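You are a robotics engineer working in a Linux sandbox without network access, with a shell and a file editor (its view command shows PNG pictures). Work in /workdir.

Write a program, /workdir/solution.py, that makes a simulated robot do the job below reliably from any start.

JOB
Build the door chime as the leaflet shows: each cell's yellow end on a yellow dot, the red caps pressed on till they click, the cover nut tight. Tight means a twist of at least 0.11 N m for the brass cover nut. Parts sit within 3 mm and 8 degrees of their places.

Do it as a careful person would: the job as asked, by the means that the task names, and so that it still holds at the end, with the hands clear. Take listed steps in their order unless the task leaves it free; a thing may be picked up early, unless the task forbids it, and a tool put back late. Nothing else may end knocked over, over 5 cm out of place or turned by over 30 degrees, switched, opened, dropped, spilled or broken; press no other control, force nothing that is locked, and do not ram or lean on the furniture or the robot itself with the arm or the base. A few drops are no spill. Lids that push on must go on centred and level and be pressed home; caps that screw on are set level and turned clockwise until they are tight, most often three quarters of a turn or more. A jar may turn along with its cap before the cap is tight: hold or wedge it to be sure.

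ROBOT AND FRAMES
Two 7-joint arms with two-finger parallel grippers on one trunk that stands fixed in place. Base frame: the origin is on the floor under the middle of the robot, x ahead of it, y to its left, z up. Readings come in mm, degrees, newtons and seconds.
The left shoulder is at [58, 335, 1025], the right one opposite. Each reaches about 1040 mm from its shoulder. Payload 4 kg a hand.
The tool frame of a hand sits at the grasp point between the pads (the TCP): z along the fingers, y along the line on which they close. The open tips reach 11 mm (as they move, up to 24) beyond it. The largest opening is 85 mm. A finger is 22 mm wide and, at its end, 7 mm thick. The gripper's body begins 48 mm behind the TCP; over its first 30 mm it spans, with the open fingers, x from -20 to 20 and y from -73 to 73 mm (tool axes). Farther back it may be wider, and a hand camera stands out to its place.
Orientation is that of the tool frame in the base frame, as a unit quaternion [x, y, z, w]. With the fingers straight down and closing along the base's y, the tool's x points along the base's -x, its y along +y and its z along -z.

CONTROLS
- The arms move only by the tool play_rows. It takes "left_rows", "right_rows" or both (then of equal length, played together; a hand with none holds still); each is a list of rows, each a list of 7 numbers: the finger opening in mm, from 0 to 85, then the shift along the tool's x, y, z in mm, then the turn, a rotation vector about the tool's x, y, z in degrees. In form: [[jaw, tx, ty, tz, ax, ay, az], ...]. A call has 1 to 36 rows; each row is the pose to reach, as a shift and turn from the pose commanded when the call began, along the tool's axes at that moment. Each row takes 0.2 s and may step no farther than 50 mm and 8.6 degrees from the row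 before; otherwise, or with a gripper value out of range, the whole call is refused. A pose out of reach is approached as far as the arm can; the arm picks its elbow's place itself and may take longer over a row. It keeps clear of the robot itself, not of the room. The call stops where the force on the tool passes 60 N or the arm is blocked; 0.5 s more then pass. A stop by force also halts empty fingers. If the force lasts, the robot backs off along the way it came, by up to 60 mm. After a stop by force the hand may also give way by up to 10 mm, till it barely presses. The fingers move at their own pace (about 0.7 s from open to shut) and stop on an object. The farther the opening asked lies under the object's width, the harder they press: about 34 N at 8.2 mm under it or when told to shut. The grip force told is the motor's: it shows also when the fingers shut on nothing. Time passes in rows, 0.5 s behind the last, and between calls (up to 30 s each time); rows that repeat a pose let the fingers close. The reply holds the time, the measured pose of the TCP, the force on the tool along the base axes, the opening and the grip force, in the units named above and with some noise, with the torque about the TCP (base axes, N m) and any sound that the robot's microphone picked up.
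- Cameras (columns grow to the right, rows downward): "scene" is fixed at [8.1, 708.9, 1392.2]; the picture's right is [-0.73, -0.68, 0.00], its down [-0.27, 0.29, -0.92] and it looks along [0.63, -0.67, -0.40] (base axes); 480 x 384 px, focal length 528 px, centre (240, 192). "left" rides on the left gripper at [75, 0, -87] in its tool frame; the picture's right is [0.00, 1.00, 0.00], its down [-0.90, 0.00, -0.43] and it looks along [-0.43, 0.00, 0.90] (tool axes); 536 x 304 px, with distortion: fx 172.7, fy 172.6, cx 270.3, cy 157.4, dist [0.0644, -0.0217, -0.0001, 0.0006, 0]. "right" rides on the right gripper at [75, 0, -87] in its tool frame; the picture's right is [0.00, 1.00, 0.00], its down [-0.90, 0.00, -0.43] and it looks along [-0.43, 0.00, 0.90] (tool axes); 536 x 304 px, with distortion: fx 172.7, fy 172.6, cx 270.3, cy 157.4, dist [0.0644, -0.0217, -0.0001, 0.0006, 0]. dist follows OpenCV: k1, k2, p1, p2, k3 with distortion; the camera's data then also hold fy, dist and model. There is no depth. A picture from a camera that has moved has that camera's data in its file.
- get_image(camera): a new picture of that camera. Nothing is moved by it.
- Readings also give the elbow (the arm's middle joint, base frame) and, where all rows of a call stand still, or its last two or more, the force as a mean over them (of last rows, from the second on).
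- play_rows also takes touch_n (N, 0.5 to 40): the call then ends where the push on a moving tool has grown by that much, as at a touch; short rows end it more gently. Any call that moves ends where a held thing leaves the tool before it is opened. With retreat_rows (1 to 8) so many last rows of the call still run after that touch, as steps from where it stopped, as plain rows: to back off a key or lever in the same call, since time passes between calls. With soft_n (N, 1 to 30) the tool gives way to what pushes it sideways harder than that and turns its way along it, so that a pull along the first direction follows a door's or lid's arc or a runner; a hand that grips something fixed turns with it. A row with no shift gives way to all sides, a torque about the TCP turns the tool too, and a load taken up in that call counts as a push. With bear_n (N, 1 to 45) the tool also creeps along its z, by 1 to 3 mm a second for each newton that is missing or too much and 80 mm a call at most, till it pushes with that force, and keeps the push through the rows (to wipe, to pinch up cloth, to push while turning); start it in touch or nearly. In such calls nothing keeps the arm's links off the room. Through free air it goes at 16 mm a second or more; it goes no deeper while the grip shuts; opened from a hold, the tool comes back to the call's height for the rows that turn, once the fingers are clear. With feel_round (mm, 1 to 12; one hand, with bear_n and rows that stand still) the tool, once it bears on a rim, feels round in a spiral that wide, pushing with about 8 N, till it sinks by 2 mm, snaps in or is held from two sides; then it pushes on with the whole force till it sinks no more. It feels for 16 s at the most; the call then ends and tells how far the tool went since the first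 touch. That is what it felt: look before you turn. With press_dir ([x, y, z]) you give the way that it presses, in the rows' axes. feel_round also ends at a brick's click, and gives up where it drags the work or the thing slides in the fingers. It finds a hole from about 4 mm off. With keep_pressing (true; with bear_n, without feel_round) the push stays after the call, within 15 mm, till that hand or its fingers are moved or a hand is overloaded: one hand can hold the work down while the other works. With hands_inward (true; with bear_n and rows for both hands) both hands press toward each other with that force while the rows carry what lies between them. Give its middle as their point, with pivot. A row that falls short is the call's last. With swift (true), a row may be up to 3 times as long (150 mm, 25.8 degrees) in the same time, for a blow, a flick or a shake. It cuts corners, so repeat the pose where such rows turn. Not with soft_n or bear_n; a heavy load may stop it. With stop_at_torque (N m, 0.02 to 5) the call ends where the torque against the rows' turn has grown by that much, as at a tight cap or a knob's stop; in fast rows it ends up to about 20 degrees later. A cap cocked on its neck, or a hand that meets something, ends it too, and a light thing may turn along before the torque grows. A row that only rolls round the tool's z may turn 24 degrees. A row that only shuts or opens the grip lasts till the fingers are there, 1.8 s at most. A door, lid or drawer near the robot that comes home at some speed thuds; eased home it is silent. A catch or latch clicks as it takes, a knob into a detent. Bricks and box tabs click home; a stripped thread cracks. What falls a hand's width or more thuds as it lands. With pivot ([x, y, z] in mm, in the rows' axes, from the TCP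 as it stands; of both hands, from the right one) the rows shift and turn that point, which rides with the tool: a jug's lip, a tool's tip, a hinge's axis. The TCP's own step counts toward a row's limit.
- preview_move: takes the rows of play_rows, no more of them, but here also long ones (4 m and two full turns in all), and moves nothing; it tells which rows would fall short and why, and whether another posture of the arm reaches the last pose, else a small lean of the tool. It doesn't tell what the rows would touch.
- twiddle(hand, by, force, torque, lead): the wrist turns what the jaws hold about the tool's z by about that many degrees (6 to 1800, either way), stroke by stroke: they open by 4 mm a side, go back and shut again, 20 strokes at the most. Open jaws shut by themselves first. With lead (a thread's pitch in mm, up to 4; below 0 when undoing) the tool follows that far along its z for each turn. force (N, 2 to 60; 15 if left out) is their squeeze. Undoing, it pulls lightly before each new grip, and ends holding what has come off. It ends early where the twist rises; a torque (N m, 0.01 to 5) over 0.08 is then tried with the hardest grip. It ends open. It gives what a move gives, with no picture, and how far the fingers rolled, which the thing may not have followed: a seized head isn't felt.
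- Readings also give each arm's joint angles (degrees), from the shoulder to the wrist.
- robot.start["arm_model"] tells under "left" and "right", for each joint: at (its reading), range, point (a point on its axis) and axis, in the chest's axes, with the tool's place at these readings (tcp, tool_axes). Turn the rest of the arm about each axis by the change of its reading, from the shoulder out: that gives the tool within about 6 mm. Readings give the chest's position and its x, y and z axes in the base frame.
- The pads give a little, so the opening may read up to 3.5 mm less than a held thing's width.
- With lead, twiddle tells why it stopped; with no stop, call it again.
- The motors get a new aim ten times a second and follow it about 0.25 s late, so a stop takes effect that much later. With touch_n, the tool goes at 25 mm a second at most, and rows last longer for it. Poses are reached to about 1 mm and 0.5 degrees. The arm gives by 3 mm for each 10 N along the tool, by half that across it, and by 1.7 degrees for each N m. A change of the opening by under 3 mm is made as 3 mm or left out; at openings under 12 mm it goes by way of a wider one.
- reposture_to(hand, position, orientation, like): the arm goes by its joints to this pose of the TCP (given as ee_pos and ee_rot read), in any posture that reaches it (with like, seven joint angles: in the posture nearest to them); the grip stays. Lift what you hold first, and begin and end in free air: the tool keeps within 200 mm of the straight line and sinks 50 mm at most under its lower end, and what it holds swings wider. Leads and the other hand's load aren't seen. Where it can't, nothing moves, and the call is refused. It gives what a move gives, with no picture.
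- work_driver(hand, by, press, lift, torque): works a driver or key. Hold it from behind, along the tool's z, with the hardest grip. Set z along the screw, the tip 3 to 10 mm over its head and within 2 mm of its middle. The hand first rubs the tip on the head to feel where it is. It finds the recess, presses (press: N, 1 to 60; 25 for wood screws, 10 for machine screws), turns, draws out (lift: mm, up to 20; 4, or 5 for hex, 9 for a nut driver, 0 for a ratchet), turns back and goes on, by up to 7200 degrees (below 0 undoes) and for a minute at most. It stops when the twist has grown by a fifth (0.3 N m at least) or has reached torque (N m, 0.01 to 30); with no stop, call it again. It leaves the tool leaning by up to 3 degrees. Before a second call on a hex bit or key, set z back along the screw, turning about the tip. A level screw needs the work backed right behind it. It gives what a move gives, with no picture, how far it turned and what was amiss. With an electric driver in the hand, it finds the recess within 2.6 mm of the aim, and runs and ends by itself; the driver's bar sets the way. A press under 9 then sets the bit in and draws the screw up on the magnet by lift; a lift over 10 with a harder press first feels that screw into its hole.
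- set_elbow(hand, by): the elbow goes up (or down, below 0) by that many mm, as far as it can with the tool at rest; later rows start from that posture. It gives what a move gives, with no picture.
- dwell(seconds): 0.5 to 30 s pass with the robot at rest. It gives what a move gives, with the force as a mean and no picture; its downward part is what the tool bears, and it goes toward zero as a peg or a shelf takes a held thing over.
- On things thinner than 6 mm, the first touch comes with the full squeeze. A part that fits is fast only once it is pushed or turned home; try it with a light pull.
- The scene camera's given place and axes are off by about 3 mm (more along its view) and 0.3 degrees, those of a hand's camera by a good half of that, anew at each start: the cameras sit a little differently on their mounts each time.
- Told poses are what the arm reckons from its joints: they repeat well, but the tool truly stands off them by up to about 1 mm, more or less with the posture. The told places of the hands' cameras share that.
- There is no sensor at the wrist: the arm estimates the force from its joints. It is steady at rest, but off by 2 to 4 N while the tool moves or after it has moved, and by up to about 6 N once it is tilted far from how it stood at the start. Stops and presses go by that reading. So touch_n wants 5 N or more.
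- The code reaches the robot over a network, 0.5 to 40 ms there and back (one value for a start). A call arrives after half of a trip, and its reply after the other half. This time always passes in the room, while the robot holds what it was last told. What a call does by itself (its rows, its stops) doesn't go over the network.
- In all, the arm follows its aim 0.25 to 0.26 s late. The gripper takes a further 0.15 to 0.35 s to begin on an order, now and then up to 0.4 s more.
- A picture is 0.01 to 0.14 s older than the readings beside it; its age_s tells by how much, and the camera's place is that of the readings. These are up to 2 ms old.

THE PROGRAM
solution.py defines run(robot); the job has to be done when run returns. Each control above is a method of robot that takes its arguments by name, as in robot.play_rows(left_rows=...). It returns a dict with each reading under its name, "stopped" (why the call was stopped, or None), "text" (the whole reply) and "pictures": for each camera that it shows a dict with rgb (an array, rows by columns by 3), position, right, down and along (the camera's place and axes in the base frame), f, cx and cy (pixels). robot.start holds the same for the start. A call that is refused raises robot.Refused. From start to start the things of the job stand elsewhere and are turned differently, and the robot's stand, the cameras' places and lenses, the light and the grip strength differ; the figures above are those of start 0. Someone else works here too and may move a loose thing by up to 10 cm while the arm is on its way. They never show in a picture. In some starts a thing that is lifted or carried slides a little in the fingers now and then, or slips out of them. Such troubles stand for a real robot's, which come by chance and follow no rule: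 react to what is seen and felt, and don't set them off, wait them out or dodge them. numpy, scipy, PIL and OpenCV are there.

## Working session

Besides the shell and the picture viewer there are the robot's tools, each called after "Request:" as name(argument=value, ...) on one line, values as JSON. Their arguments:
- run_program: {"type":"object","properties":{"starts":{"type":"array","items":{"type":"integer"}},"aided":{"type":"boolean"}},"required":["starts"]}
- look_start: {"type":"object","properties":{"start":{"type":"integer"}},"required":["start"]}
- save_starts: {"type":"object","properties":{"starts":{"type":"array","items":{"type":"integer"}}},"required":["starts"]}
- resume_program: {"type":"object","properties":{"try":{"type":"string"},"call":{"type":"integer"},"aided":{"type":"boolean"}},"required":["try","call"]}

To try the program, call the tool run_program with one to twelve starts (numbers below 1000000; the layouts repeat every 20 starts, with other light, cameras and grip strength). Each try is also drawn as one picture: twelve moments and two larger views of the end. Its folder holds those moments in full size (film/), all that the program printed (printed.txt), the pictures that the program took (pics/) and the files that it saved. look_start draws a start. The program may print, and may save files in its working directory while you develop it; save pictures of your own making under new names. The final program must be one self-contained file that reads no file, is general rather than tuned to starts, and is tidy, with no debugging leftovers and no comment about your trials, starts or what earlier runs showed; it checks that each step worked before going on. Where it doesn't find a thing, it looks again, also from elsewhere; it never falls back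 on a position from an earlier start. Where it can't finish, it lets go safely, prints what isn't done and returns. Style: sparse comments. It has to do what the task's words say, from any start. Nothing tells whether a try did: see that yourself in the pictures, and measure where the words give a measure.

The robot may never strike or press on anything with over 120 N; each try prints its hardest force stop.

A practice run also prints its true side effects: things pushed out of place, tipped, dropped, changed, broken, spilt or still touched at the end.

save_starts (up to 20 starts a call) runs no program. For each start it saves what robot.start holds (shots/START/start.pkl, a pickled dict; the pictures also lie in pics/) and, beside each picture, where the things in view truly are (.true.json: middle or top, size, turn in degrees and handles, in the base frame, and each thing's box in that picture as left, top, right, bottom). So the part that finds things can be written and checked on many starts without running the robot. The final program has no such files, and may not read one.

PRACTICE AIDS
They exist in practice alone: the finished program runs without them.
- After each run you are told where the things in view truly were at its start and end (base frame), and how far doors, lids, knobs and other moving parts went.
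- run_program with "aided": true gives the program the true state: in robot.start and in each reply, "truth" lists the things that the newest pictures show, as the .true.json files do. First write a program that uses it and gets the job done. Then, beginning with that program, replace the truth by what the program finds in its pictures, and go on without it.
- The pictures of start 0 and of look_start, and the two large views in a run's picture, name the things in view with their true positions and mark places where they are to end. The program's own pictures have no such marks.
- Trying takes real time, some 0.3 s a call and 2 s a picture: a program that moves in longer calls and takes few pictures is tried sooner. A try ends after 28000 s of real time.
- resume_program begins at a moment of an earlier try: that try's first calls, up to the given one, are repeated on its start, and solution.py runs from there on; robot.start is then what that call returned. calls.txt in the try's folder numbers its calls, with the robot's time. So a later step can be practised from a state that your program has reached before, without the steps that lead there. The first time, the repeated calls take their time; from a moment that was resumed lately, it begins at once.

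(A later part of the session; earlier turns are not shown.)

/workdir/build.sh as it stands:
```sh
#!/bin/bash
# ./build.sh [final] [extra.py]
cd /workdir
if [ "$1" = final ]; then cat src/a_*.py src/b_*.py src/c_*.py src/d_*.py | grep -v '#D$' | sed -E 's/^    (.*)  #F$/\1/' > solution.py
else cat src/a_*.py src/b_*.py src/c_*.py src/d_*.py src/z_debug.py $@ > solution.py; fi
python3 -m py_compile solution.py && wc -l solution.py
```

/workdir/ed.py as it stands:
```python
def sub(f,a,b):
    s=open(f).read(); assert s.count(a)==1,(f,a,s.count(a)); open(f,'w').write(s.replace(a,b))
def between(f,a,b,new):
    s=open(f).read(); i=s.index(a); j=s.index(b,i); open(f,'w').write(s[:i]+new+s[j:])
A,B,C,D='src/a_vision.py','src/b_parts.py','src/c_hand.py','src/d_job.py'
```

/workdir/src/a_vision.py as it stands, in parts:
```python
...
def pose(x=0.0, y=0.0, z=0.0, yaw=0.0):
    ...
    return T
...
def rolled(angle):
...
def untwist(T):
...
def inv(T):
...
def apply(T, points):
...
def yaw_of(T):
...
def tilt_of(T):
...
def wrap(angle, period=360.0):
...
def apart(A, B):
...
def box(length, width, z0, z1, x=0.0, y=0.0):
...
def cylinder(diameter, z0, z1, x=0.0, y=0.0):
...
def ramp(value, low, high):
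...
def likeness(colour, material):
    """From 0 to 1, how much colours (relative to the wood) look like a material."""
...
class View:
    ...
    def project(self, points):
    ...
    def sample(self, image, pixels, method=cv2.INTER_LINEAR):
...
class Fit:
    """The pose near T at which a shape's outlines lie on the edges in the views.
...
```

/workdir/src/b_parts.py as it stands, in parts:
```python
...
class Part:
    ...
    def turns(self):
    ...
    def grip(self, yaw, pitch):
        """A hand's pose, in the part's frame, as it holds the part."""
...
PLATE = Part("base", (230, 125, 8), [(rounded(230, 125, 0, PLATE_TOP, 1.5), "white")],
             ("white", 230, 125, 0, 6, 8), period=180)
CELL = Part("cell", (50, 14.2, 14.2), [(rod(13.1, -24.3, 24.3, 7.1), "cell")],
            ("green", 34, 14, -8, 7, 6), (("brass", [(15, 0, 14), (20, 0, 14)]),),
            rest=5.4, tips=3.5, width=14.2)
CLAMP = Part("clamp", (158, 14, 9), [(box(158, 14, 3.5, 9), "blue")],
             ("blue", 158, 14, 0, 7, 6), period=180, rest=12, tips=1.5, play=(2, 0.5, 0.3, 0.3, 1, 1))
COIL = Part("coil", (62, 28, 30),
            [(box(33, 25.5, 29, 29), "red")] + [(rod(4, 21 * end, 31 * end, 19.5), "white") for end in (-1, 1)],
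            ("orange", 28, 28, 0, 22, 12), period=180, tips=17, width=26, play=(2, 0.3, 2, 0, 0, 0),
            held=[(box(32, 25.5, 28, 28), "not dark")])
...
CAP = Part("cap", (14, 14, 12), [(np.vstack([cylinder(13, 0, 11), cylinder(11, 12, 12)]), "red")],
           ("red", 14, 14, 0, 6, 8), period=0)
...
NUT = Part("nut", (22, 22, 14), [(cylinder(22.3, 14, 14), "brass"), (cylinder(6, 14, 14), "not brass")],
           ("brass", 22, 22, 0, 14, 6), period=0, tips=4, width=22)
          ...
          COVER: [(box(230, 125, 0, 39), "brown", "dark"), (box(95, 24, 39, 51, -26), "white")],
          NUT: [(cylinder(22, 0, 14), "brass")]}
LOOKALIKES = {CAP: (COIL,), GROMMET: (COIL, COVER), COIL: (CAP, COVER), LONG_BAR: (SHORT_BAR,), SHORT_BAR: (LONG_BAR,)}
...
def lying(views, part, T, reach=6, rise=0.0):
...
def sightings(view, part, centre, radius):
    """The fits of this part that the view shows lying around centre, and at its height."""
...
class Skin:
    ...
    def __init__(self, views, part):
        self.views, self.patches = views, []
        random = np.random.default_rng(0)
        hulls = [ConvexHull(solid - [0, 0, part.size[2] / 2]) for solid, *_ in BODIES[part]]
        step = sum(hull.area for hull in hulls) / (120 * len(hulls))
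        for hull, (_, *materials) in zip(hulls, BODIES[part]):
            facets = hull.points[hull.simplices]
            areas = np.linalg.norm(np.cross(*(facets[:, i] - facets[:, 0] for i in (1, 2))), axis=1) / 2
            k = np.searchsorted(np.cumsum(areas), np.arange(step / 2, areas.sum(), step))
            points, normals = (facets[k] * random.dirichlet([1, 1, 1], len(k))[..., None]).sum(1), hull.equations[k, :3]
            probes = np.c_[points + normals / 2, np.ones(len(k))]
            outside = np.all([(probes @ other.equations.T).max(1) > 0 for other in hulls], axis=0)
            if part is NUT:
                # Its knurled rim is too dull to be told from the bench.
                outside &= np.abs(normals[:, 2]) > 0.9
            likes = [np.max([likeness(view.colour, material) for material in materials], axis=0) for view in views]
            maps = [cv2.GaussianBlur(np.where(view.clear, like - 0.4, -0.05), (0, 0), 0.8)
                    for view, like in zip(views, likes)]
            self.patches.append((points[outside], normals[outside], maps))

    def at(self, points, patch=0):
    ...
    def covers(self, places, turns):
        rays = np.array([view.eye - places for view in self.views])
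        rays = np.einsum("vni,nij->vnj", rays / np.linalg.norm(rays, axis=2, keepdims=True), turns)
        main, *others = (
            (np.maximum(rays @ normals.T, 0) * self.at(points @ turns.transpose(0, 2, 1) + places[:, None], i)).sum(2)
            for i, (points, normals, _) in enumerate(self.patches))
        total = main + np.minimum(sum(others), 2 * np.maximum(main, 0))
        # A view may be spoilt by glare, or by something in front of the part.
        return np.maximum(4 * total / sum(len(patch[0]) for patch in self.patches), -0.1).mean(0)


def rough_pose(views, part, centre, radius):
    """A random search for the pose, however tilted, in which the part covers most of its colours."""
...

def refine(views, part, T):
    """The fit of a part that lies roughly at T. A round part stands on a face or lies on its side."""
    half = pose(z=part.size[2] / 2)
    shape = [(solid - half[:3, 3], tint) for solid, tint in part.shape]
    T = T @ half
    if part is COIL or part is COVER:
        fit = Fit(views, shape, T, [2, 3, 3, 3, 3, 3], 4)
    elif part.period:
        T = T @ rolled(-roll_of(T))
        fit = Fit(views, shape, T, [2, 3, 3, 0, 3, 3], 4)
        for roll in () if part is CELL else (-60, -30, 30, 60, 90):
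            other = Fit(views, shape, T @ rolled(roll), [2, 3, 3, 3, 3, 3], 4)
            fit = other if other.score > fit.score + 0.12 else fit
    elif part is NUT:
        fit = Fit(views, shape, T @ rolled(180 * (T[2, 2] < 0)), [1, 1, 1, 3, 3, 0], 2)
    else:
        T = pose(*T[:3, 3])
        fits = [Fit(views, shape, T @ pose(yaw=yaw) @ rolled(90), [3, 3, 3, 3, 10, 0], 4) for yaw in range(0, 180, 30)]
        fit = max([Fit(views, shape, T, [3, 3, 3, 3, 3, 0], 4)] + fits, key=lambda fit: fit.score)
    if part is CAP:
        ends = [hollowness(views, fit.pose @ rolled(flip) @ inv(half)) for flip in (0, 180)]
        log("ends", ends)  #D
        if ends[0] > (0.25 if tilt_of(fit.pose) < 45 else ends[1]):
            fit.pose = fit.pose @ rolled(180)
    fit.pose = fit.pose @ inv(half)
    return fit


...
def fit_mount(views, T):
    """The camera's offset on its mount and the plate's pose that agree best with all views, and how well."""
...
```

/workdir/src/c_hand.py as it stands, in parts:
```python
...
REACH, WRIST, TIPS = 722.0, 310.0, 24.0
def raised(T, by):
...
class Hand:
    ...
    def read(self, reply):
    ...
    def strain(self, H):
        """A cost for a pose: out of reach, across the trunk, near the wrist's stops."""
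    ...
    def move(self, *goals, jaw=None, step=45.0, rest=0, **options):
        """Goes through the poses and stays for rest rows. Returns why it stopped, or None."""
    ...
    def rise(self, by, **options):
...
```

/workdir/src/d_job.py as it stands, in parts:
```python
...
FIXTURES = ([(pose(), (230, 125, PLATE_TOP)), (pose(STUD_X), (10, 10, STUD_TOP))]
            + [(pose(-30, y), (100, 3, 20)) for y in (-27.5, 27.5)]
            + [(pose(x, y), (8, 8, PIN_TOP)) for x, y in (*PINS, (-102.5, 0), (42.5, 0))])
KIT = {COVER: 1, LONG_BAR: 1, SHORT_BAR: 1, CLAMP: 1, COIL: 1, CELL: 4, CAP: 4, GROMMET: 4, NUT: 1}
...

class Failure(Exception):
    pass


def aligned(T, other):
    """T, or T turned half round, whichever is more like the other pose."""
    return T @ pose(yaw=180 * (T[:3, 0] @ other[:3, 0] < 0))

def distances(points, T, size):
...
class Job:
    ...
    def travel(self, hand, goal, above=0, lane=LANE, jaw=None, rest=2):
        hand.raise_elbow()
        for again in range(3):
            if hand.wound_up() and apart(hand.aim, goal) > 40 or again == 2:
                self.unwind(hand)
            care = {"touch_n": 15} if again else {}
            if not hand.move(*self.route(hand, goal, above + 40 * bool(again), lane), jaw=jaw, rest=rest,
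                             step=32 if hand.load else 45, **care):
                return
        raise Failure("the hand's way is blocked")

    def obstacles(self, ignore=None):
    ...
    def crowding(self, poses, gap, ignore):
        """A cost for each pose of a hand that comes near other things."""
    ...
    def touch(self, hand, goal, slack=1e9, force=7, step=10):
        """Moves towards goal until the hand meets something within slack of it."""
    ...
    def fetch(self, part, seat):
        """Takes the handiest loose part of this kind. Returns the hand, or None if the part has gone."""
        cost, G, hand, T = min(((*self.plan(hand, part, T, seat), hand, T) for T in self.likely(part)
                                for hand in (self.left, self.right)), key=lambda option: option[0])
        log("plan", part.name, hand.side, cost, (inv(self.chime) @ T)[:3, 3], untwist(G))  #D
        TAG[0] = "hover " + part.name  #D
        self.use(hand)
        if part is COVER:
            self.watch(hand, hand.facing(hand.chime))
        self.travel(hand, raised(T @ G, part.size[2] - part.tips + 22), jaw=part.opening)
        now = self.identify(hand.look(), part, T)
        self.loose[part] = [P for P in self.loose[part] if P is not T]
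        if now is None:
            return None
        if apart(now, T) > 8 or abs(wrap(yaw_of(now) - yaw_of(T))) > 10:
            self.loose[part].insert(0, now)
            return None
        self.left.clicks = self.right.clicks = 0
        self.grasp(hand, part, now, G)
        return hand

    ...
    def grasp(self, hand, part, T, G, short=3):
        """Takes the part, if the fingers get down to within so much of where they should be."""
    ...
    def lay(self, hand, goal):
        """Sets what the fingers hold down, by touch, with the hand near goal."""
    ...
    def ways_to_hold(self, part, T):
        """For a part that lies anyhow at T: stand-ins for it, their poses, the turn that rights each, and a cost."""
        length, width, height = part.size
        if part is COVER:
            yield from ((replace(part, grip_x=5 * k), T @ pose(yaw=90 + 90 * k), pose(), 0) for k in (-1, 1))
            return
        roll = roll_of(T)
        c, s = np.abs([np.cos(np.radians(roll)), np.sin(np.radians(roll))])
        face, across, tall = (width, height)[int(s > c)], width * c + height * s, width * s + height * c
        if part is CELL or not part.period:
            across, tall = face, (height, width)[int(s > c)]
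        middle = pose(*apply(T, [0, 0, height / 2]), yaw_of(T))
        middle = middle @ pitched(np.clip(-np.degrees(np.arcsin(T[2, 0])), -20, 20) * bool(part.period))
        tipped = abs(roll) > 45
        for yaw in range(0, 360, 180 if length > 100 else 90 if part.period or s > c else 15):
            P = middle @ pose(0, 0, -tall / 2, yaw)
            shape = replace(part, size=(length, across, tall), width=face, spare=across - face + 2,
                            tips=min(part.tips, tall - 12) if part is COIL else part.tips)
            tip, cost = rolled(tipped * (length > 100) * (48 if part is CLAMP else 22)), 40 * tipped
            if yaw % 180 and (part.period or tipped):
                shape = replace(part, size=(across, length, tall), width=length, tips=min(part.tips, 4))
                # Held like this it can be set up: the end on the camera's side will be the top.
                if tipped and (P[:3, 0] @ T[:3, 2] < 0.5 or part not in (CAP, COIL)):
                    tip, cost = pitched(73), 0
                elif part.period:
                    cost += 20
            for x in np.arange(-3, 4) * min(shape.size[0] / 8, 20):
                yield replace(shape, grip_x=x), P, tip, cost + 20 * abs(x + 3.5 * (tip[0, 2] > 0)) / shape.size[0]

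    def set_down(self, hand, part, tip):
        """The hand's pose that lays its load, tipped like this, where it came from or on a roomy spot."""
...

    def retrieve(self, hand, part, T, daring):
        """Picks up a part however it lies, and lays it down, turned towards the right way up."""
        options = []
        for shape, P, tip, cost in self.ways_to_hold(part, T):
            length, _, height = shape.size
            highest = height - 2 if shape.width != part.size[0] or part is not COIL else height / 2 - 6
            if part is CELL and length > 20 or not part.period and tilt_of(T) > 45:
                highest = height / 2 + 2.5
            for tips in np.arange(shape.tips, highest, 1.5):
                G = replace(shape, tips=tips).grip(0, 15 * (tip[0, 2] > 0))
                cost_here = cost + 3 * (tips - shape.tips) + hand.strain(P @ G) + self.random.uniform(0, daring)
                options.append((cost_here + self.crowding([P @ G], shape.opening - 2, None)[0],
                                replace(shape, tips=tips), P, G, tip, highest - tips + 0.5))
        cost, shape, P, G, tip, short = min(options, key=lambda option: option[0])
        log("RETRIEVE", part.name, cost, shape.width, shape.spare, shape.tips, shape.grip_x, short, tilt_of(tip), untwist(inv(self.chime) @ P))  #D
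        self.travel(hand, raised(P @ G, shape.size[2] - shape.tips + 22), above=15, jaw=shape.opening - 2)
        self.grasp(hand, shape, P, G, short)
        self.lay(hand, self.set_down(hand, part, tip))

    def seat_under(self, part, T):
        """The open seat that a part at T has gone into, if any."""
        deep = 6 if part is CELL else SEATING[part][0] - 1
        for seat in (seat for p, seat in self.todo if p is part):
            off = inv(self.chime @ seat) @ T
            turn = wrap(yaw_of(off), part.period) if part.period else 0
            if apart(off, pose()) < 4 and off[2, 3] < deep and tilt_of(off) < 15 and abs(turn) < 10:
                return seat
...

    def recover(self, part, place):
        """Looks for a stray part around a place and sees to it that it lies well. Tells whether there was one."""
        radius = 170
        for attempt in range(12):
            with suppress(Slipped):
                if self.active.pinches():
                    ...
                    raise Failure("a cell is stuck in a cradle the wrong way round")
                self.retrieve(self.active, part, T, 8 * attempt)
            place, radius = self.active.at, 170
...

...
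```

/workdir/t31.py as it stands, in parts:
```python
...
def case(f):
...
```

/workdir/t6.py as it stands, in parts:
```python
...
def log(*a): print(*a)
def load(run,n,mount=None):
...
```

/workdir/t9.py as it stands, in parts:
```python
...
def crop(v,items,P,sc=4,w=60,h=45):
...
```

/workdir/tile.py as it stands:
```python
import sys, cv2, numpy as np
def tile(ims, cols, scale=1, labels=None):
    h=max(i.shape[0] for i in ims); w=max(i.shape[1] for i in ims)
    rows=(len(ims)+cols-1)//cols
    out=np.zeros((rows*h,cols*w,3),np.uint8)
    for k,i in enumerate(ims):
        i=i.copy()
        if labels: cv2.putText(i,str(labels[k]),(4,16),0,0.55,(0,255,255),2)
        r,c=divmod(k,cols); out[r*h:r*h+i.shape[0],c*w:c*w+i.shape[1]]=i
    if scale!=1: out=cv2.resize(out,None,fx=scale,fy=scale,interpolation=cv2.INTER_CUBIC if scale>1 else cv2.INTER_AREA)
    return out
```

View /workdir/mine/o.png

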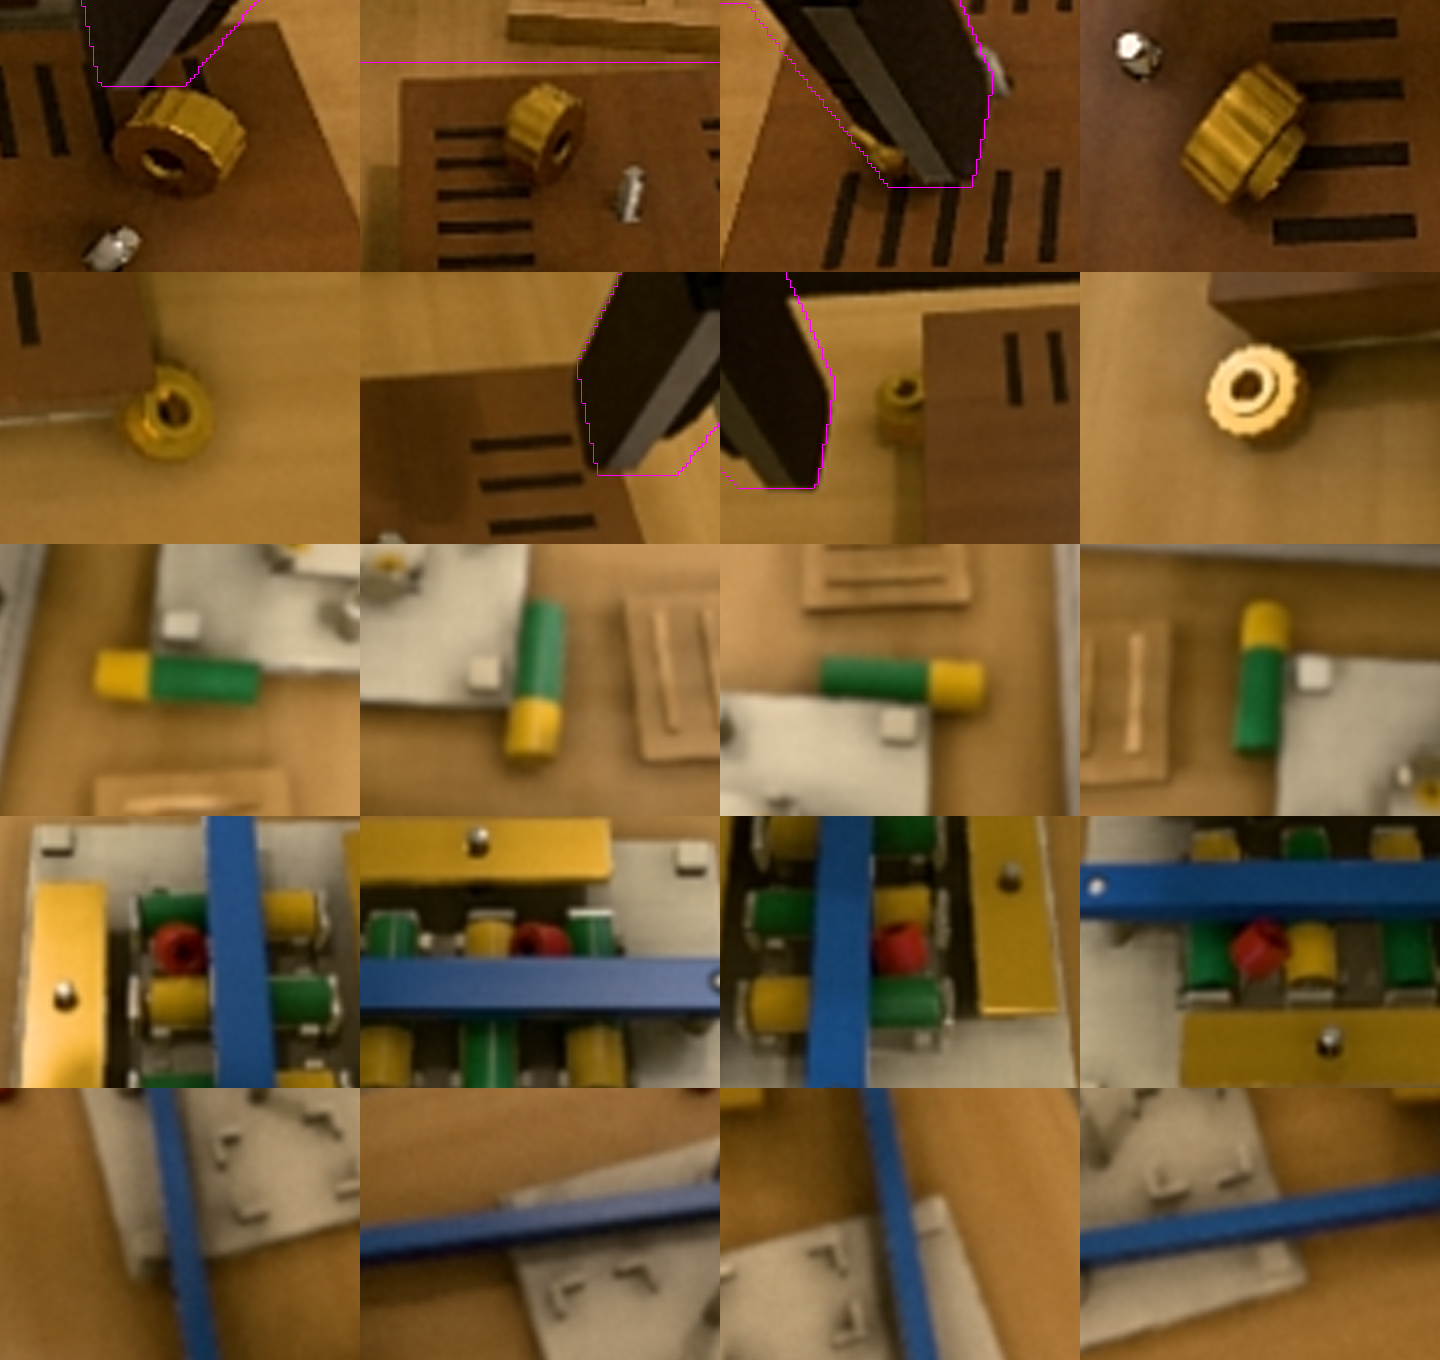

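```bash
cd /workdir; for f in runs/0{13,14,15,16,17,18,19,20,21,22,23,24}_*/log.txt; do awk -v f=$f '{ if ($0 ~ /\] STEP/) step=$NF; if ($0 ~ /INJECT/) inj=NR; if ($0 ~ /left the tool/ && NR>inj+2) { s=$0; sub(/^\[ *[0-9]+ /,"[",s); gsub(/ +/," ",s); p=prev; sub(/^\[ *[0-9]+ /,"[",p); gsub(/ +/," ",p); sub(/ yaw.*/,"",p); match(s,/gap [0-9.]+ [0-9.]+/); g=substr(s,RSTART,RLENGTH); sub(/ yaw.*/,"",s); print substr(f,6,11), step, p, "->", s, g } if ($0 ~ / at \[/) prev=$0 }' $f; done | cut -c1-170
```

```text
013_start12  [c30] r at [240.25 83.51 52.1 ] -> [c31] r at [ -0.9 40.12 100.4 ] gap 16.7 0.1
017_start0/ cells [c100] l at [-256.61 53.02 45.29] -> [c101] l at [-0.06 39.84 99.29] gap 6.0 0.0
017_start12 bar [c281] r at [251.11 -39.82 47.1 ] -> [c282] r at [217.95 -33.91 93.4 ] gap 10.8 0.1
020_start28 cover [c400] r at [235.19 208.81 76.9 ] -> [c401] r at [236.29 186.3 137.7 ] gap 14.8 0.1
020_start30 grommets [c200] l at [-206.54 -21.35 24.4 ] -> [c201] l at [-206.04 -21.25 37. ] gap 9.2 0.1
022_start32 grommet [c244] l at [-363.19 -9.65 38.1 ] -> [c245] l at [-341.96 -6.93 97.5 ] gap 8.5 0.1
022_start32 bar [c320] r at [251.44 -40.53 46.8 ] -> [c321] r at [115.95 -18.91 98.3 ] gap 10.8 0.1
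022_start40 bar [c284] r at [252.71 -32.67 47.3 ] -> [c285] r at [ 79.02 -10.45 98.9 ] gap 10.8 0.0
022_start41 nut [c426] r at [377.93 -31.06 40.1 ] -> [c427] r at [333.86 -22.5 99.7 ] gap 12.8 0.1
022_start42 grommet [c290] r at [-39.2 -45.12 64.6 ] -> [c291] r at [298.96 -89.78 197.7 ] gap 7.6 0.0
022_start43 grommet [c233] l at [-299.2 -32.12 37.6 ] -> [c234] l at [-143.62 5.05 99.3 ] gap 7.6 0.1
023_start2/ cell [c165] l at [-299.24 -88.52 39.9 ] -> [c166] l at [-248.89 -80.28 99.2 ] gap 6.0 0.1
023_start2/ clamp [c241] r at [ 99.39 -37.02 36.8 ] -> [c242] r at [ 99.79 -36.82 41. ] gap 6.0 0.0
023_start2/ clamp [c256] r at [ 98.8 -37.51 38.7 ] -> [c257] r at [ 98.6 -36.91 40.9 ] gap 6.0 0.1
023_start2/ clamp [c271] r at [ 99.46 -36.35 36.9 ] -> [c272] r at [ 99.05 -36.83 41.3 ] gap 0.0 0.3
023_start3/ coil [c194] r at [125.24 5.24 49.8 ] -> [c195] r at [126.44 4.14 55.5 ] gap 13.6 0.1
023_start3/ bar [c402] r at [-96.29 -97.73 34.5 ] -> [c403] r at [-77.03 -77.4 98.1 ] gap 11.2 0.0
023_start3/ bar [c462] r at [ -0.33 -0.62 100.6 ] -> [c464] r at [ -0.52 -45.16 72.8 ] gap 11.2 0.0
023_start4/ clamp [c290] r at [-254.26 -87.13 28.9 ] -> [c291] r at [-255.09 -88. 31. ] gap 6.1 0.0
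023_start4/ coil [c396] r at [75.17 22.88 53.1 ] -> [c397] r at [76. 23.54 59.5 ] gap 17.7 15.3
023_start4/ coil [c411] r at [75.37 23.43 57.6 ] -> [c412] r at [73.96 23.2 64.5 ] gap 11.6 0.0
023_start4/ coil [c424] r at [79.64 23.94 57.4 ] -> [c425] r at [80.24 23.91 64.7 ] gap 10.4 0.0
023_start4/ coil [c452] r at [77.93 24.11 54.1 ] -> [c453] r at [78.08 24.8 60.7 ] gap 15.9 6.9
023_start4/ coil [c510] r at [77.46 24.67 54.7 ] -> [c511] r at [78.27 24.8 61.5 ] gap 13.3 3.1
023_start4/ coil [c525] r at [77.07 23.46 54.8 ] -> [c526] r at [77.83 22.99 61.9 ] gap 11.9 13.1
023_start5/ cell [c184] l at [-131.44 39.44 32.6 ] -> [c185] l at [-129.94 39.33 38.4 ] gap 6.0 0.1
023_start5/ clamp [c288] r at [ 68.6 -36.26 43.9 ] -> [c289] r at [ 68.1 -35.76 49.3 ] gap 6.0 0.1
023_start5/ clamp [c336] r at [ -51.2 -103.73 29.4 ] -> [c337] r at [ -51.32 -104.73 31.2 ] gap 6.0 0.0
023_start6/ clamp [c184] r at [119.07 -26.53 43.2 ] -> [c185] r at [120.17 -26.94 45.2 ] gap 5.9 0.1
023_start6/ clamp [c214] r at [116.17 -14.47 41.1 ] -> [c215] r at [116.27 -13.97 47.1 ] gap 5.9 0.1
023_start8/ cell [c127] l at [11.77 2.91 47. ] -> [c128] l at [14.67 4.71 50.6 ] gap 5.4 0.2
023_start8/ cell [c161] l at [-277.04 -54.35 62.1 ] -> [c162] l at [-275.34 -53.55 114.5 ] gap 5.1 0.1
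024_start8/ cell [c56] l at [-213.06 51.96 45.4 ] -> [c57] l at [-174.36 46.06 99.5 ] gap 4.8 0.0
024_start8/ cell [c116] l at [-260.89 53.96 46.4 ] -> [c117] l at [-208.92 48.58 99.8 ] gap 6.1 0.0
024_start9/ cap [c582] r at [-57.93 -18.56 50. ] -> [c583] r at [-57.34 -19.57 50.8 ] gap 6.1 0.1
```

```bash
cd /workdir; cat t35.py | head -20; cat > t44.py <<'E'
from t6 import *
from t9 import crop
import re
ims=[]
for run in ['022_start33','022_start35','022_start37','020_start22','020_start25','020_start27']:
    L=open(f'runs/{run}/log.txt').read(); n=int(re.findall(r'view (\d+) \w+ hover nut',L)[0]); v=load(run,n)
    c=apply(v.tool,[0,0,0]); c[2]=905
    f=max(sightings(v,NUT,c,30),key=lambda f:f.score); P=apply(f.pose,[0,0,7])
    sh=[(cylinder(22.3,10,10),'brass'),(cylinder(12,14,14),'brass'),(cylinder(22.3,0,0),'brass')]
    ims.append(crop(v,[(sh,f.pose)],P,sc=5,w=30,h=30)); print(run,f.score)
    v.rgb=np.dstack([likeness(v.colour,'brass')*255]*3); ims.append(crop(v,[],P,sc=5,w=30,h=30))
for i in range(4):
    v=load('024_start3',117+i); v.rgb=np.dstack([likeness(v.colour,'brass')*255]*3); ims.append(crop(v,[],np.array([502,-156,963.]),sc=5,w=30,h=30))
for i in range(4):
    v=load('024_start8',118+i); v.rgb=np.dstack([likeness(v.colour,'brass')*255]*3); ims.append(crop(v,[],np.array([462,-162,912.]),sc=5,w=30,h=30))
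cv2.imwrite('mine/o.png',tile(ims,4))
E
python3 t44.py
```

```text
from t31 import *
from t9 import crop
sc,w,h=map(int,sys.argv[1:4]); ims=[]; mat=sys.argv[4]
for a in sys.argv[5:]:
    f,*P=a.split(':')
    run,n,part,vs,centre,radius,tr=case('runs/023_start'+f+'.pkl')
    P=np.array(P,float) if P else np.array(min(tr,key=lambda t:np.linalg.norm(np.array(t['centre'])-centre))['centre'])
    for v in vs: ims.append(crop(v,[],P,sc=sc,w=w,h=h))
    for v in vs:
        v.rgb=np.dstack([likeness(v.colour,mat)*255]*3); ims.append(crop(v,[],P,sc=sc,w=w,h=h))
cv2.imwrite('mine/o.png',tile(ims,8))
022_start33 0.8269230769230769
022_start35 0.8490566037735849
022_start37 0.8867924528301887
020_start22 0.9230769230769231
020_start25 0.7115384615384616
020_start27 0.7358490566037735
```

View /workdir/mine/o.png

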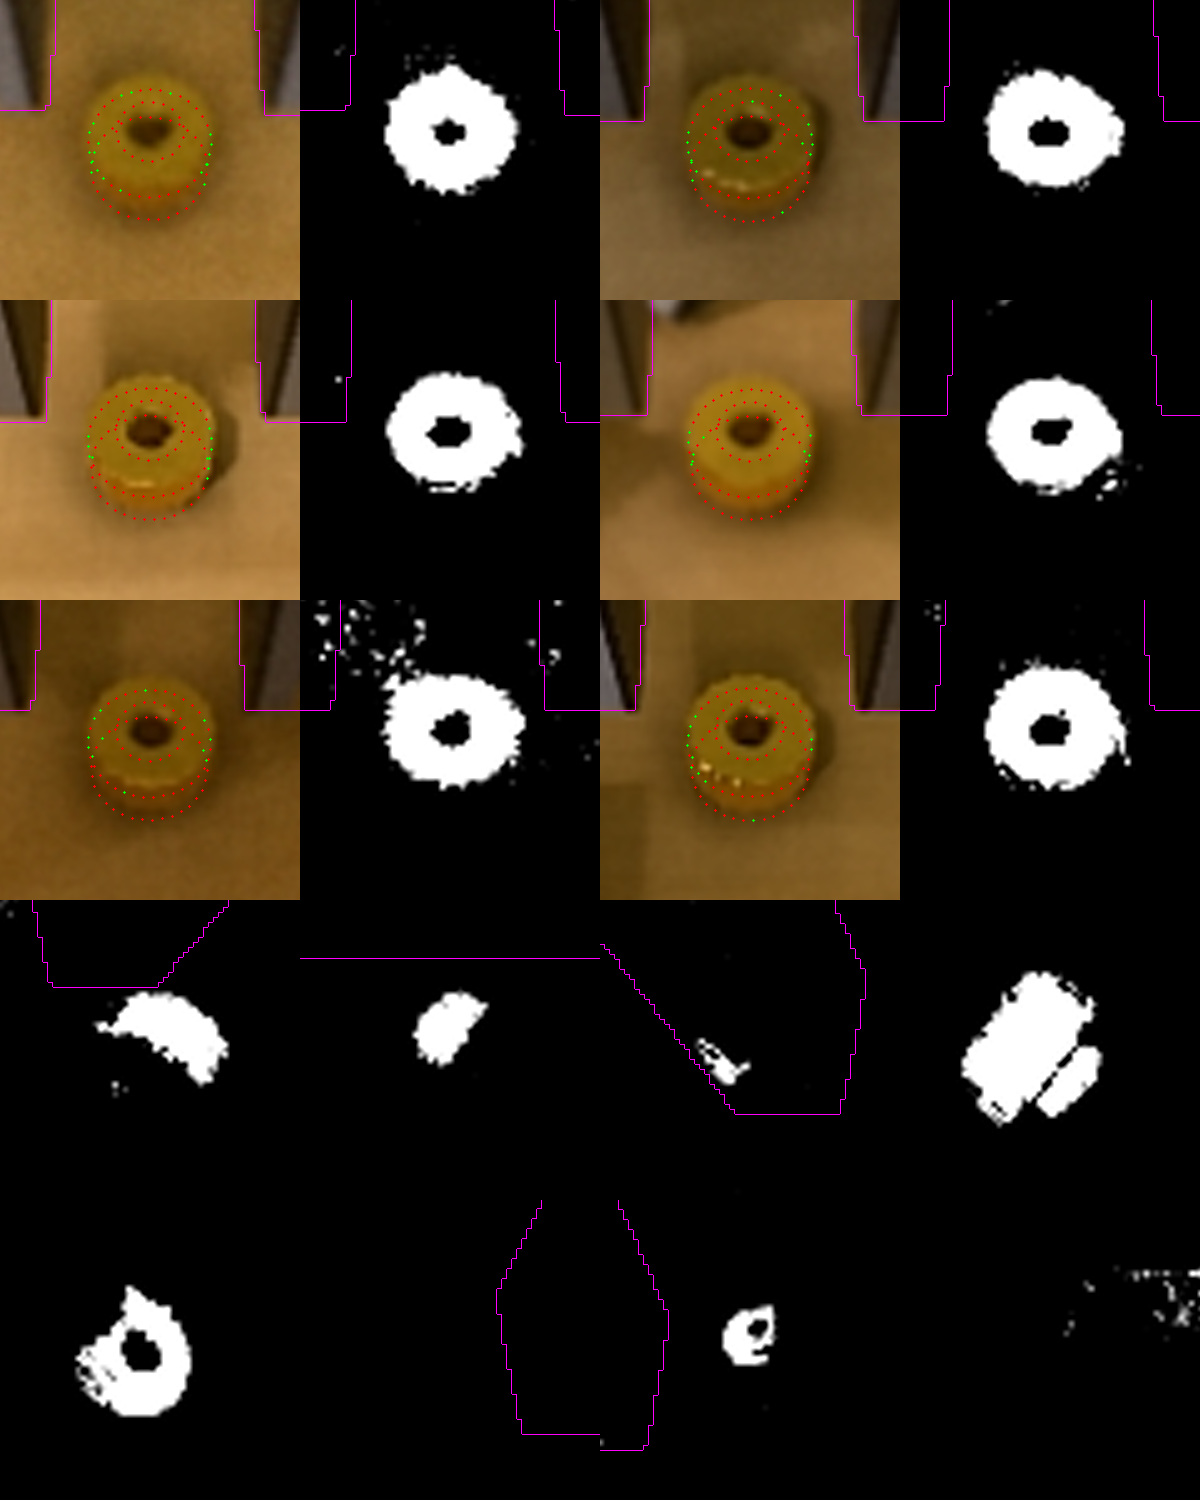

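```bash
cd /workdir; cat > t45.py <<'E'
from t6 import *
views=[load('024_start2',n) for n in range(2,6)]; C=raised(lying(views,PLATE,views[0].C,12,30).pose,0); C[2,3]=905
m,C,s=fit_mount(views,C); ims=[]
for z in (13.5,20):
    X,Y=np.meshgrid(np.arange(-125,125,.2),np.arange(70,-70,-.2)); P=apply(C,np.dstack([X,Y,np.full_like(X,z)]))
    cs=[v.sample(v.rgb,v.project(P),cv2.INTER_CUBIC)*v.sample(v.clear,v.project(P),cv2.INTER_NEAREST)[...,None] for v in views]
    ws=[(c.sum(2)>0)[...,None]+1e-6 for c in cs]
    im=np.ascontiguousarray(np.clip(sum(cs)/sum(ws),0,255).astype(np.uint8)[...,::-1])
    for u in range(-120,125,20): cv2.line(im,(int((u+125)*5),0),(int((u+125)*5),12),(0,0,255),1); cv2.putText(im,str(u),(int((u+125)*5)-12,26),0,.4,(0,0,255))
    for v in range(-60,70,20): cv2.line(im,(0,int((70-v)*5)),(12,int((70-v)*5)),(0,0,255),1); cv2.putText(im,str(v),(14,int((70-v)*5)+4),0,.4,(0,0,255))
    ims.append(im)
cv2.imwrite('mine/o.png',np.vstack(ims))
E
python3 t45.py
```

```text
(no output)
```

View /workdir/mine/o.png

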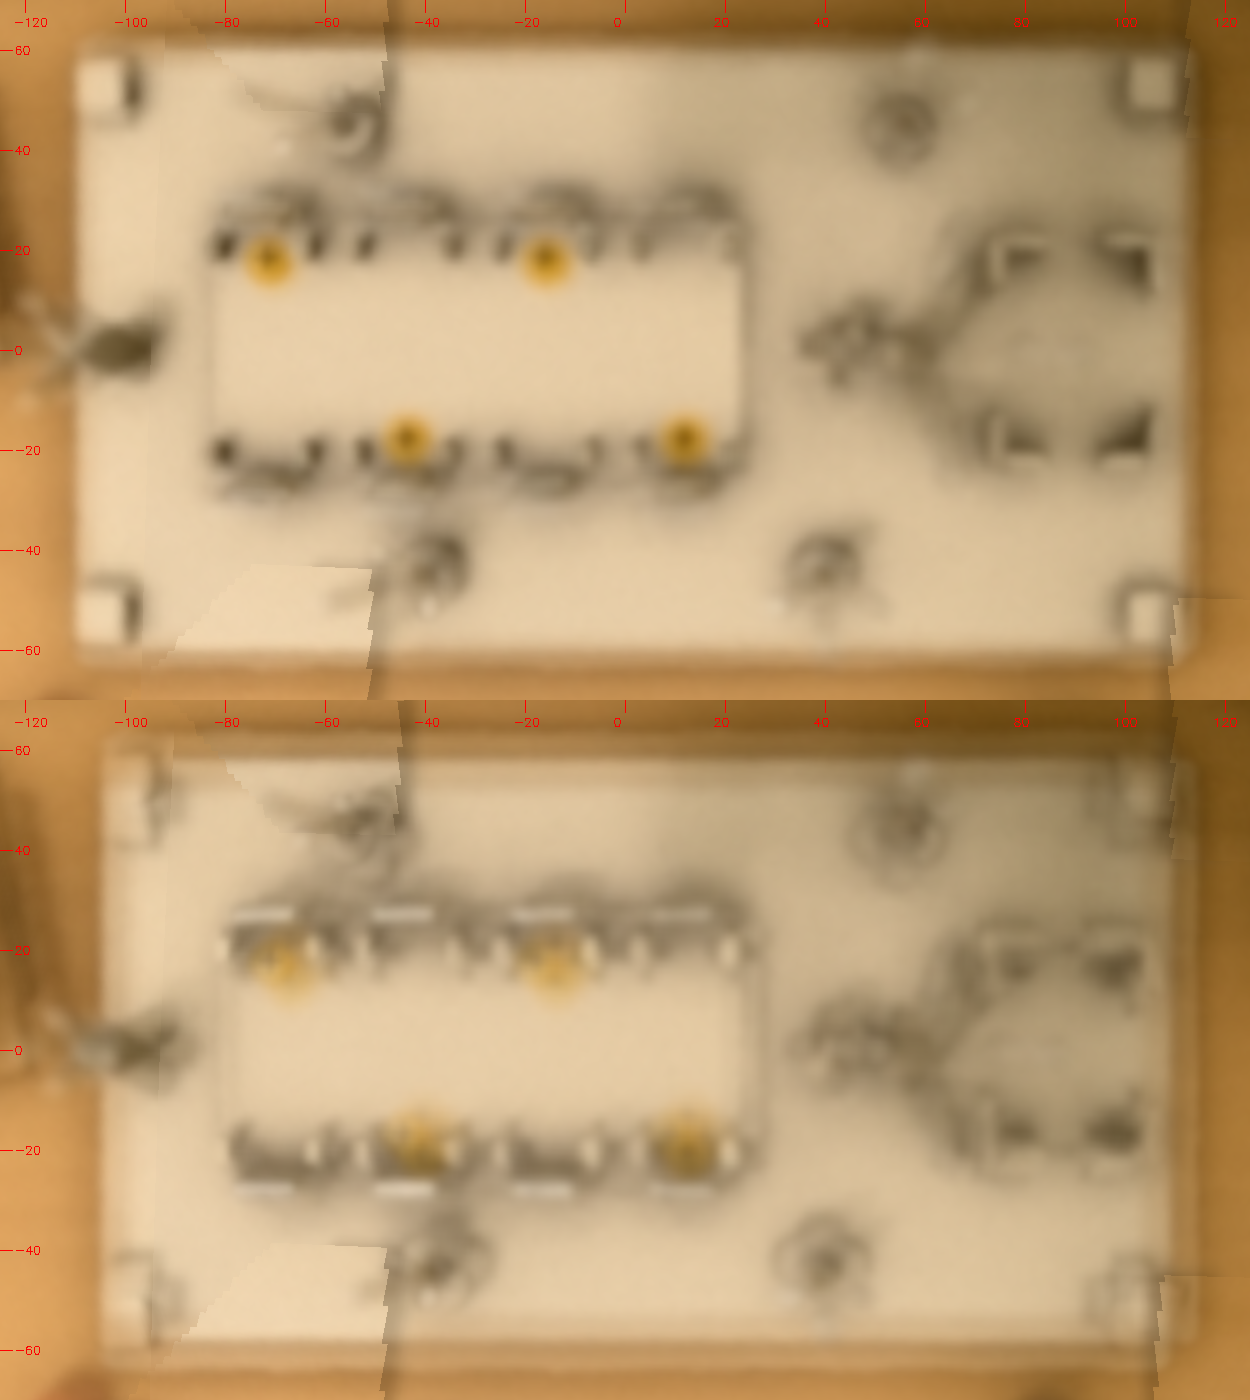

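```bash
cd /workdir
python3 - <<'E'
from ed import *
sub(D,'''            + [(pose(-30, y), (100, 3, 20)) for y in (-27.5, 27.5)]
''','''            + [(pose(-30, 23.5 * j), (105, 11, 20)) for j in (-1, 1)]
            + [(pose(x, y * j), (10, 10, 14)) for x, y in ((-105.5, 53), (105.5, 53), (78, 18), (102, 18)) for j in (-1, 1)]
''')
sub(D,'''class Failure(Exception):
    pass
''','''class Failure(Exception):
    pass


class Blocked(Failure):
    pass
''')
sub(D,'raise Failure("the hand\'s way is blocked")','raise Blocked("the hand\'s way is blocked")')
# a part that is not where it was seen is looked for from four sides
sub(D,'''        if now is None:
            return None
        if apart''','''        if now is None:
            self.recover(part, T)
            return None
        if apart''')
# long parts: tip towards upright
sub(D,'''            tip, cost = rolled(tipped * (length > 100) * (48 if part is CLAMP else 22)), 40 * tipped
''','''            tip, cost = rolled(28 * tipped * (length > 100) * np.sign(P[:3, 1] @ T[:3, 2])), 40 * tipped
''')
sub(D,"part not in (CAP, COIL)):","part not in (CAP, COIL, NUT)):")
between(D,"    def retrieve(self","    def seat_under",'''    def retrieve(self, hand, part, T, tried):
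        """Picks up a part however it lies, in a way not tried yet, and lays it down, turned towards upright."""
        options = []
        for shape, P, tip, cost in self.ways_to_hold(part, T):
            length, _, height = shape.size
            highest = height - 2 if shape.width != part.size[0] or part is not COIL else height / 2 - 6
            if part is CELL and length > 20 or not part.period and tilt_of(T) > 45:
                highest = height / 2 + 2.5
            for tips in np.arange(shape.tips, highest, 1.5):
                G = replace(shape, tips=tips).grip(0, 15 * (tip[0, 2] > 0))
                H = P @ G
                repeats = sum(np.exp(-(apart(H, old) / 6) ** 2 - (wrap(yaw_of(H) - yaw_of(old), 180) / 25) ** 2)
                              for old in tried)
                options.append((cost + 3 * (tips - shape.tips) + 150 * repeats + hand.strain(H)
                                + self.crowding([H], shape.opening - 2, None)[0],
                                replace(shape, tips=tips), P, G, tip, highest - tips + 0.5))
        cost, shape, P, G, tip, short = min(options, key=lambda option: option[0])
        log("RETRIEVE", part.name, cost, shape.width, shape.spare, shape.tips, shape.grip_x, short, tilt_of(tip), untwist(inv(self.chime) @ P))  #D
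        if cost > 150 and tried:
            tried.clear()
            return self.nudge(hand, part, T)
        tried.append(P @ G)
        self.travel(hand, raised(P @ G, shape.size[2] - shape.tips + 22), above=15, jaw=shape.opening - 2)
        self.grasp(hand, shape, P, G, short)
        self.lay(hand, self.set_down(hand, part, tip))
        tried.clear()

    def nudge(self, hand, part, T):
        """Draws a part that cannot be gripped towards more room, with the fingertips on its top."""
        radius = min(part.size[1:]) / 2
        middle = apply(T, [0, 0, part.size[2] / 2])
        starts = [pose(*middle + [0, 0, radius + TIPS], yaw) @ pose(x, y)
                  for yaw in range(0, 360, 30) for x in (-7, 0, 7) for y in (-4, 0, 4)]
        options = []
        for angle in np.radians(np.arange(0, 360, 15)):
            way = np.outer([0, 5, 10, 15, 20], [np.cos(angle), np.sin(angle), 0])
            room = np.min([distances(middle + way, *box) for box in self.obstacles() if box[0][2, 3] + box[1][2] > middle[2]], axis=0)
            costs = sum(self.crowding([pose(*shift) @ H for H in starts], 0, None) for shift in way[::2])
            costs += [hand.strain(H) + 3 * apart(H, pose(*middle)) for H in starts]
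            options.append((costs.min() + 1000 * np.sum(1 / (room + 1)) + self.random.uniform(0, 30), starts[costs.argmin()], way[-1]))
        cost, H, shift = min(options, key=lambda option: option[0])
        log("NUDGE", cost, untwist(inv(self.chime) @ H), self.chime[:3, :3].T @ shift)  #D
        self.travel(hand, raised(H, 20), above=15, jaw=0)
        self.touch(hand, raised(H, -5), slack=12, force=5, step=2)
        hand.move(pose(*shift) @ hand.aim, step=3, touch_n=15)
        hand.rise(25)

''')
sub(D,'''        radius = 170
        for attempt in range(12):
            with suppress(Slipped):''','''        radius, tried = 170, []
        for _ in range(14):
            with suppress(Slipped, Blocked):''')
sub(D,"self.retrieve(self.active, part, T, 8 * attempt)","self.retrieve(self.active, part, T, tried)")
sub(B,'''NUT: [(cylinder(22, 0, 14), "brass")]}''','''NUT: [(cylinder(22, 4, 14), "brass"), (cylinder(12, 0, 4), "brass")]}''')
sub(B,'''            if part is NUT:
                # Its knurled rim is too dull to be told from the bench.
                outside &= np.abs(normals[:, 2]) > 0.9
''','')
sub(B,'''        self.views, self.patches = views, []
''','''        self.views, self.patches = views, []
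        # The nut shines: it shows its own colour only where it faces up.
        self.lit = (0.35, 0.7) if part is NUT else (-3, -2)
''')
sub(B,'''            (np.maximum(rays @ normals.T, 0) * self.at(points @ turns.transpose(0, 2, 1) + places[:, None], i)).sum(2)
''','''            (np.maximum(rays @ normals.T, 0) * ramp(turns[:, 2] @ normals.T, *self.lit)
             * self.at(points @ turns.transpose(0, 2, 1) + places[:, None], i)).sum(2)
''')
sub(B,'''    elif part is NUT:
        fit = Fit(views, shape, T @ rolled(180 * (T[2, 2] < 0)), [1, 1, 1, 3, 3, 0], 2)
''','''    elif part is NUT:
        fit = refine_nut(views, T)
''')
sub(B,'''def refine(views, part, T):''','''def refine_nut(views, T):
    """The nut's fit about its middle, from what faces up: its top, its underside and boss, or a strip of its rim."""
    if abs(T[2, 2]) < 0.6:
        rim = cylinder(22, -3, 7)
        return Fit(views, [(rim[rim @ T[2, :3] > 5.5], "brass")], T, [1.5, 1.5, 1.5, 5, 5, 0], 3)
    face = T @ (pose(z=7) if T[2, 2] > 0 else pose(z=-3) @ rolled(180))
    return max((Fit(views, [(cylinder(22.3, z, z), "brass"), (cylinder(6, hole, hole), "not brass")],
                    face @ rolled(flip) @ pose(z=-z), [2, 2, 2, 3, 3, 0], 3)
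                for z, hole, flip in ((7, 7, 0), (-3, -7, 180))), key=lambda fit: fit.score)


def refine(views, part, T):''')
E
./build.sh; cat t38.py; cat t33.py
```

```text
1619 solution.py
from t31 import *
from multiprocessing import Pool
cs=pickle.load(open('mine/cases023.pkl','rb'))
EXTRA={'runs/023_start6/i112.pkl':(347,-33,912)}
def log(*a): pass
import t6; t6.log=log
def one(f):
    run,n,part,vs,centre,radius,tr=case(f); t0=time.time()
    T,c=rough_pose(vs,part,centre,radius); fit=refine(vs,part,T); h=[0,0,part.size[2]/2]
    s=f'{f[14:-4]} {part.name[:5]} cov {c:.2f} tilt {tilt_of(T):3.0f} fit {fit.score:.2f} tilt {tilt_of(fit.pose):3.0f}'
    if tr:
        t=min(tr,key=lambda t:np.linalg.norm(np.array(t['centre'])-apply(T,h)))
        s+=f" true {t['tilt']:3d} d {np.round(apply(T,h)-t['centre']).astype(int)} {np.round(apply(fit.pose,h)-t['centre']).astype(int)}"
    else: s+=f' at {np.round(apply(T,h))}'
    return s.replace('  ',' ')
if __name__=='__main__':
    fs=[]
    for name in sys.argv[1:]:
        last=None
        for f,tr,ce,r in cs[name]:
            t=min(tr,key=lambda t:np.linalg.norm(np.array(t['centre'])-ce)) if tr else None
            if (t is None and name!='nut') or 'start0' in f: continue
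            key=(f[:16],t['tilt']//8,t['centre'][2]//3,t['centre'][1]//30) if t else f
            if key!=last: fs.append(f)
            last=key
    if 'nut' in sys.argv: fs=[f for f in fs if f[-7:-4] in('175','179','112') or 'nut' not in pickle.load(open(f,'rb'))[0]]
    for s in Pool(2).imap(one,fs): print(s,flush=True)
from t31 import *
import collections
out=collections.defaultdict(list)
for f in sorted(glob.glob('runs/023*/i*.pkl')):
    name,n,solids,centre,radius=pickle.load(open(f,'rb')); run=f.split('/')[1]
    tr={}
    for k in range(4):
        d=pickle.load(open(f'runs/{run}/v{n+k:03d}.pkl','rb'))
        for t in d['truth'] or []:
            if t['name']==NAMES[name]: tr[tuple(t['centre'])]=t
    out[name].append((f,list(tr.values()),centre,radius))
pickle.dump(dict(out),open('mine/cases023.pkl','wb'))
for name in ('clamp','coil','long bar','short bar','nut'):
    print(name)
    for f,tr,c,r in out[name]:
        if tr: print('  ',f[9:],[(t['centre'],t['yaw'],t['tilt'],t['foot_top_z']) for t in tr][0])
```

```bash
cd /workdir; python3 - <<'E'
from ed import *
sub(B,'''        rim = cylinder(22, -3, 7)
        return Fit(views, [(rim[rim @ T[2, :3] > 5.5], "brass")], T, [1.5, 1.5, 1.5, 5, 5, 0], 3)''','''        rim = cylinder(22, -3, 7)
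        return Fit(views, [(rim[rim[:, :2] @ T[2, :2] > 5], "brass")], T, [1.5, 1.5, 1.5, 5, 5, 0], 3)''')
E
cat > t46.py <<'E'
# t46.py PARTNAME files... : offline locate on inspections
from t31 import *
from multiprocessing import Pool
def log(*a): pass
import t6; t6.log=log
def one(f):
    run,n,part,vs,centre,radius,tr=case(f)
    if part.name!=sys.argv[1]: return None
    T,c=rough_pose(vs,part,centre,radius); fit=refine(vs,part,T); h=[0,0,part.size[2]/2]
    s=f'{f[5:-4]} cov {c:.2f} tilt {tilt_of(T):3.0f} fit {fit.score:.2f} tilt {tilt_of(fit.pose):3.0f} at {np.round(apply(fit.pose,h)).astype(int)}'
    if tr:
        t=min(tr,key=lambda t:np.linalg.norm(np.array(t['centre'])-apply(T,h)))
        s+=f" true {t['tilt']:3d} d {np.round(apply(T,h)-t['centre']).astype(int)} {np.round(apply(fit.pose,h)-t['centre']).astype(int)}"
    return s.replace('  ',' ')
if __name__=='__main__':
    for s in Pool(2).imap(one,sys.argv[2:]):
        if s: print(s,flush=True)
E
python3 t46.py nut runs/024_start3/i{117,130,134,138,142,146,159,163,175,188,192,196,200,204}.pkl runs/024_start8/i118.pkl runs/023_start*/i{175,179,112}.pkl
```

```text
024_start3/i117 cov 0.13 tilt 96 fit 0.60 tilt 95 at [ 501 -158 963]
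024_start3/i130 cov 0.16 tilt 93 fit 0.52 tilt 91 at [ 503 -157 961]
024_start3/i134 cov -0.16 tilt 70 fit 0.00 tilt 70 at [319 -70 946]
024_start3/i138 cov 0.06 tilt 86 fit 0.53 tilt 85 at [ 500 -158 963]
024_start3/i142 cov 0.09 tilt 95 fit 0.39 tilt 92 at [424 339 927]
024_start3/i146 cov -0.09 tilt 70 fit 0.21 tilt 67 at [ 518 -266 953]
024_start3/i159 cov 0.20 tilt 91 fit 0.70 tilt 90 at [ 502 -158 962]
024_start3/i163 cov -0.08 tilt 87 fit 0.44 tilt 84 at [ 502 -159 961]
024_start3/i175 cov -0.10 tilt 70 fit 0.19 tilt 66 at [ 515 -276 958]
024_start3/i188 cov -0.03 tilt 82 fit 0.23 tilt 80 at [ 501 -157 961]
024_start3/i192 cov -0.09 tilt 102 fit 0.18 tilt 104 at [412 300 955]
024_start3/i196 cov 0.17 tilt 84 fit 0.50 tilt 82 at [ 499 -157 962]
024_start3/i200 cov 0.17 tilt 17 fit 0.21 tilt 21 at [422 336 927]
024_start3/i204 cov -0.09 tilt 92 fit 0.38 tilt 89 at [ 497 -158 959]
024_start8/i118 cov 0.04 tilt 46 fit 0.28 tilt 42 at [ 464 -160 914]
023_start3/i175 cov 0.27 tilt  1 fit 0.88 tilt  1 at [ 514 -176 959]
023_start3/i179 cov 0.21 tilt 166 fit 0.90 tilt  3 at [ 514 -176 959]
023_start6/i112 cov 0.07 tilt 46 fit 0.19 tilt 44 at [347 -30 916]
```

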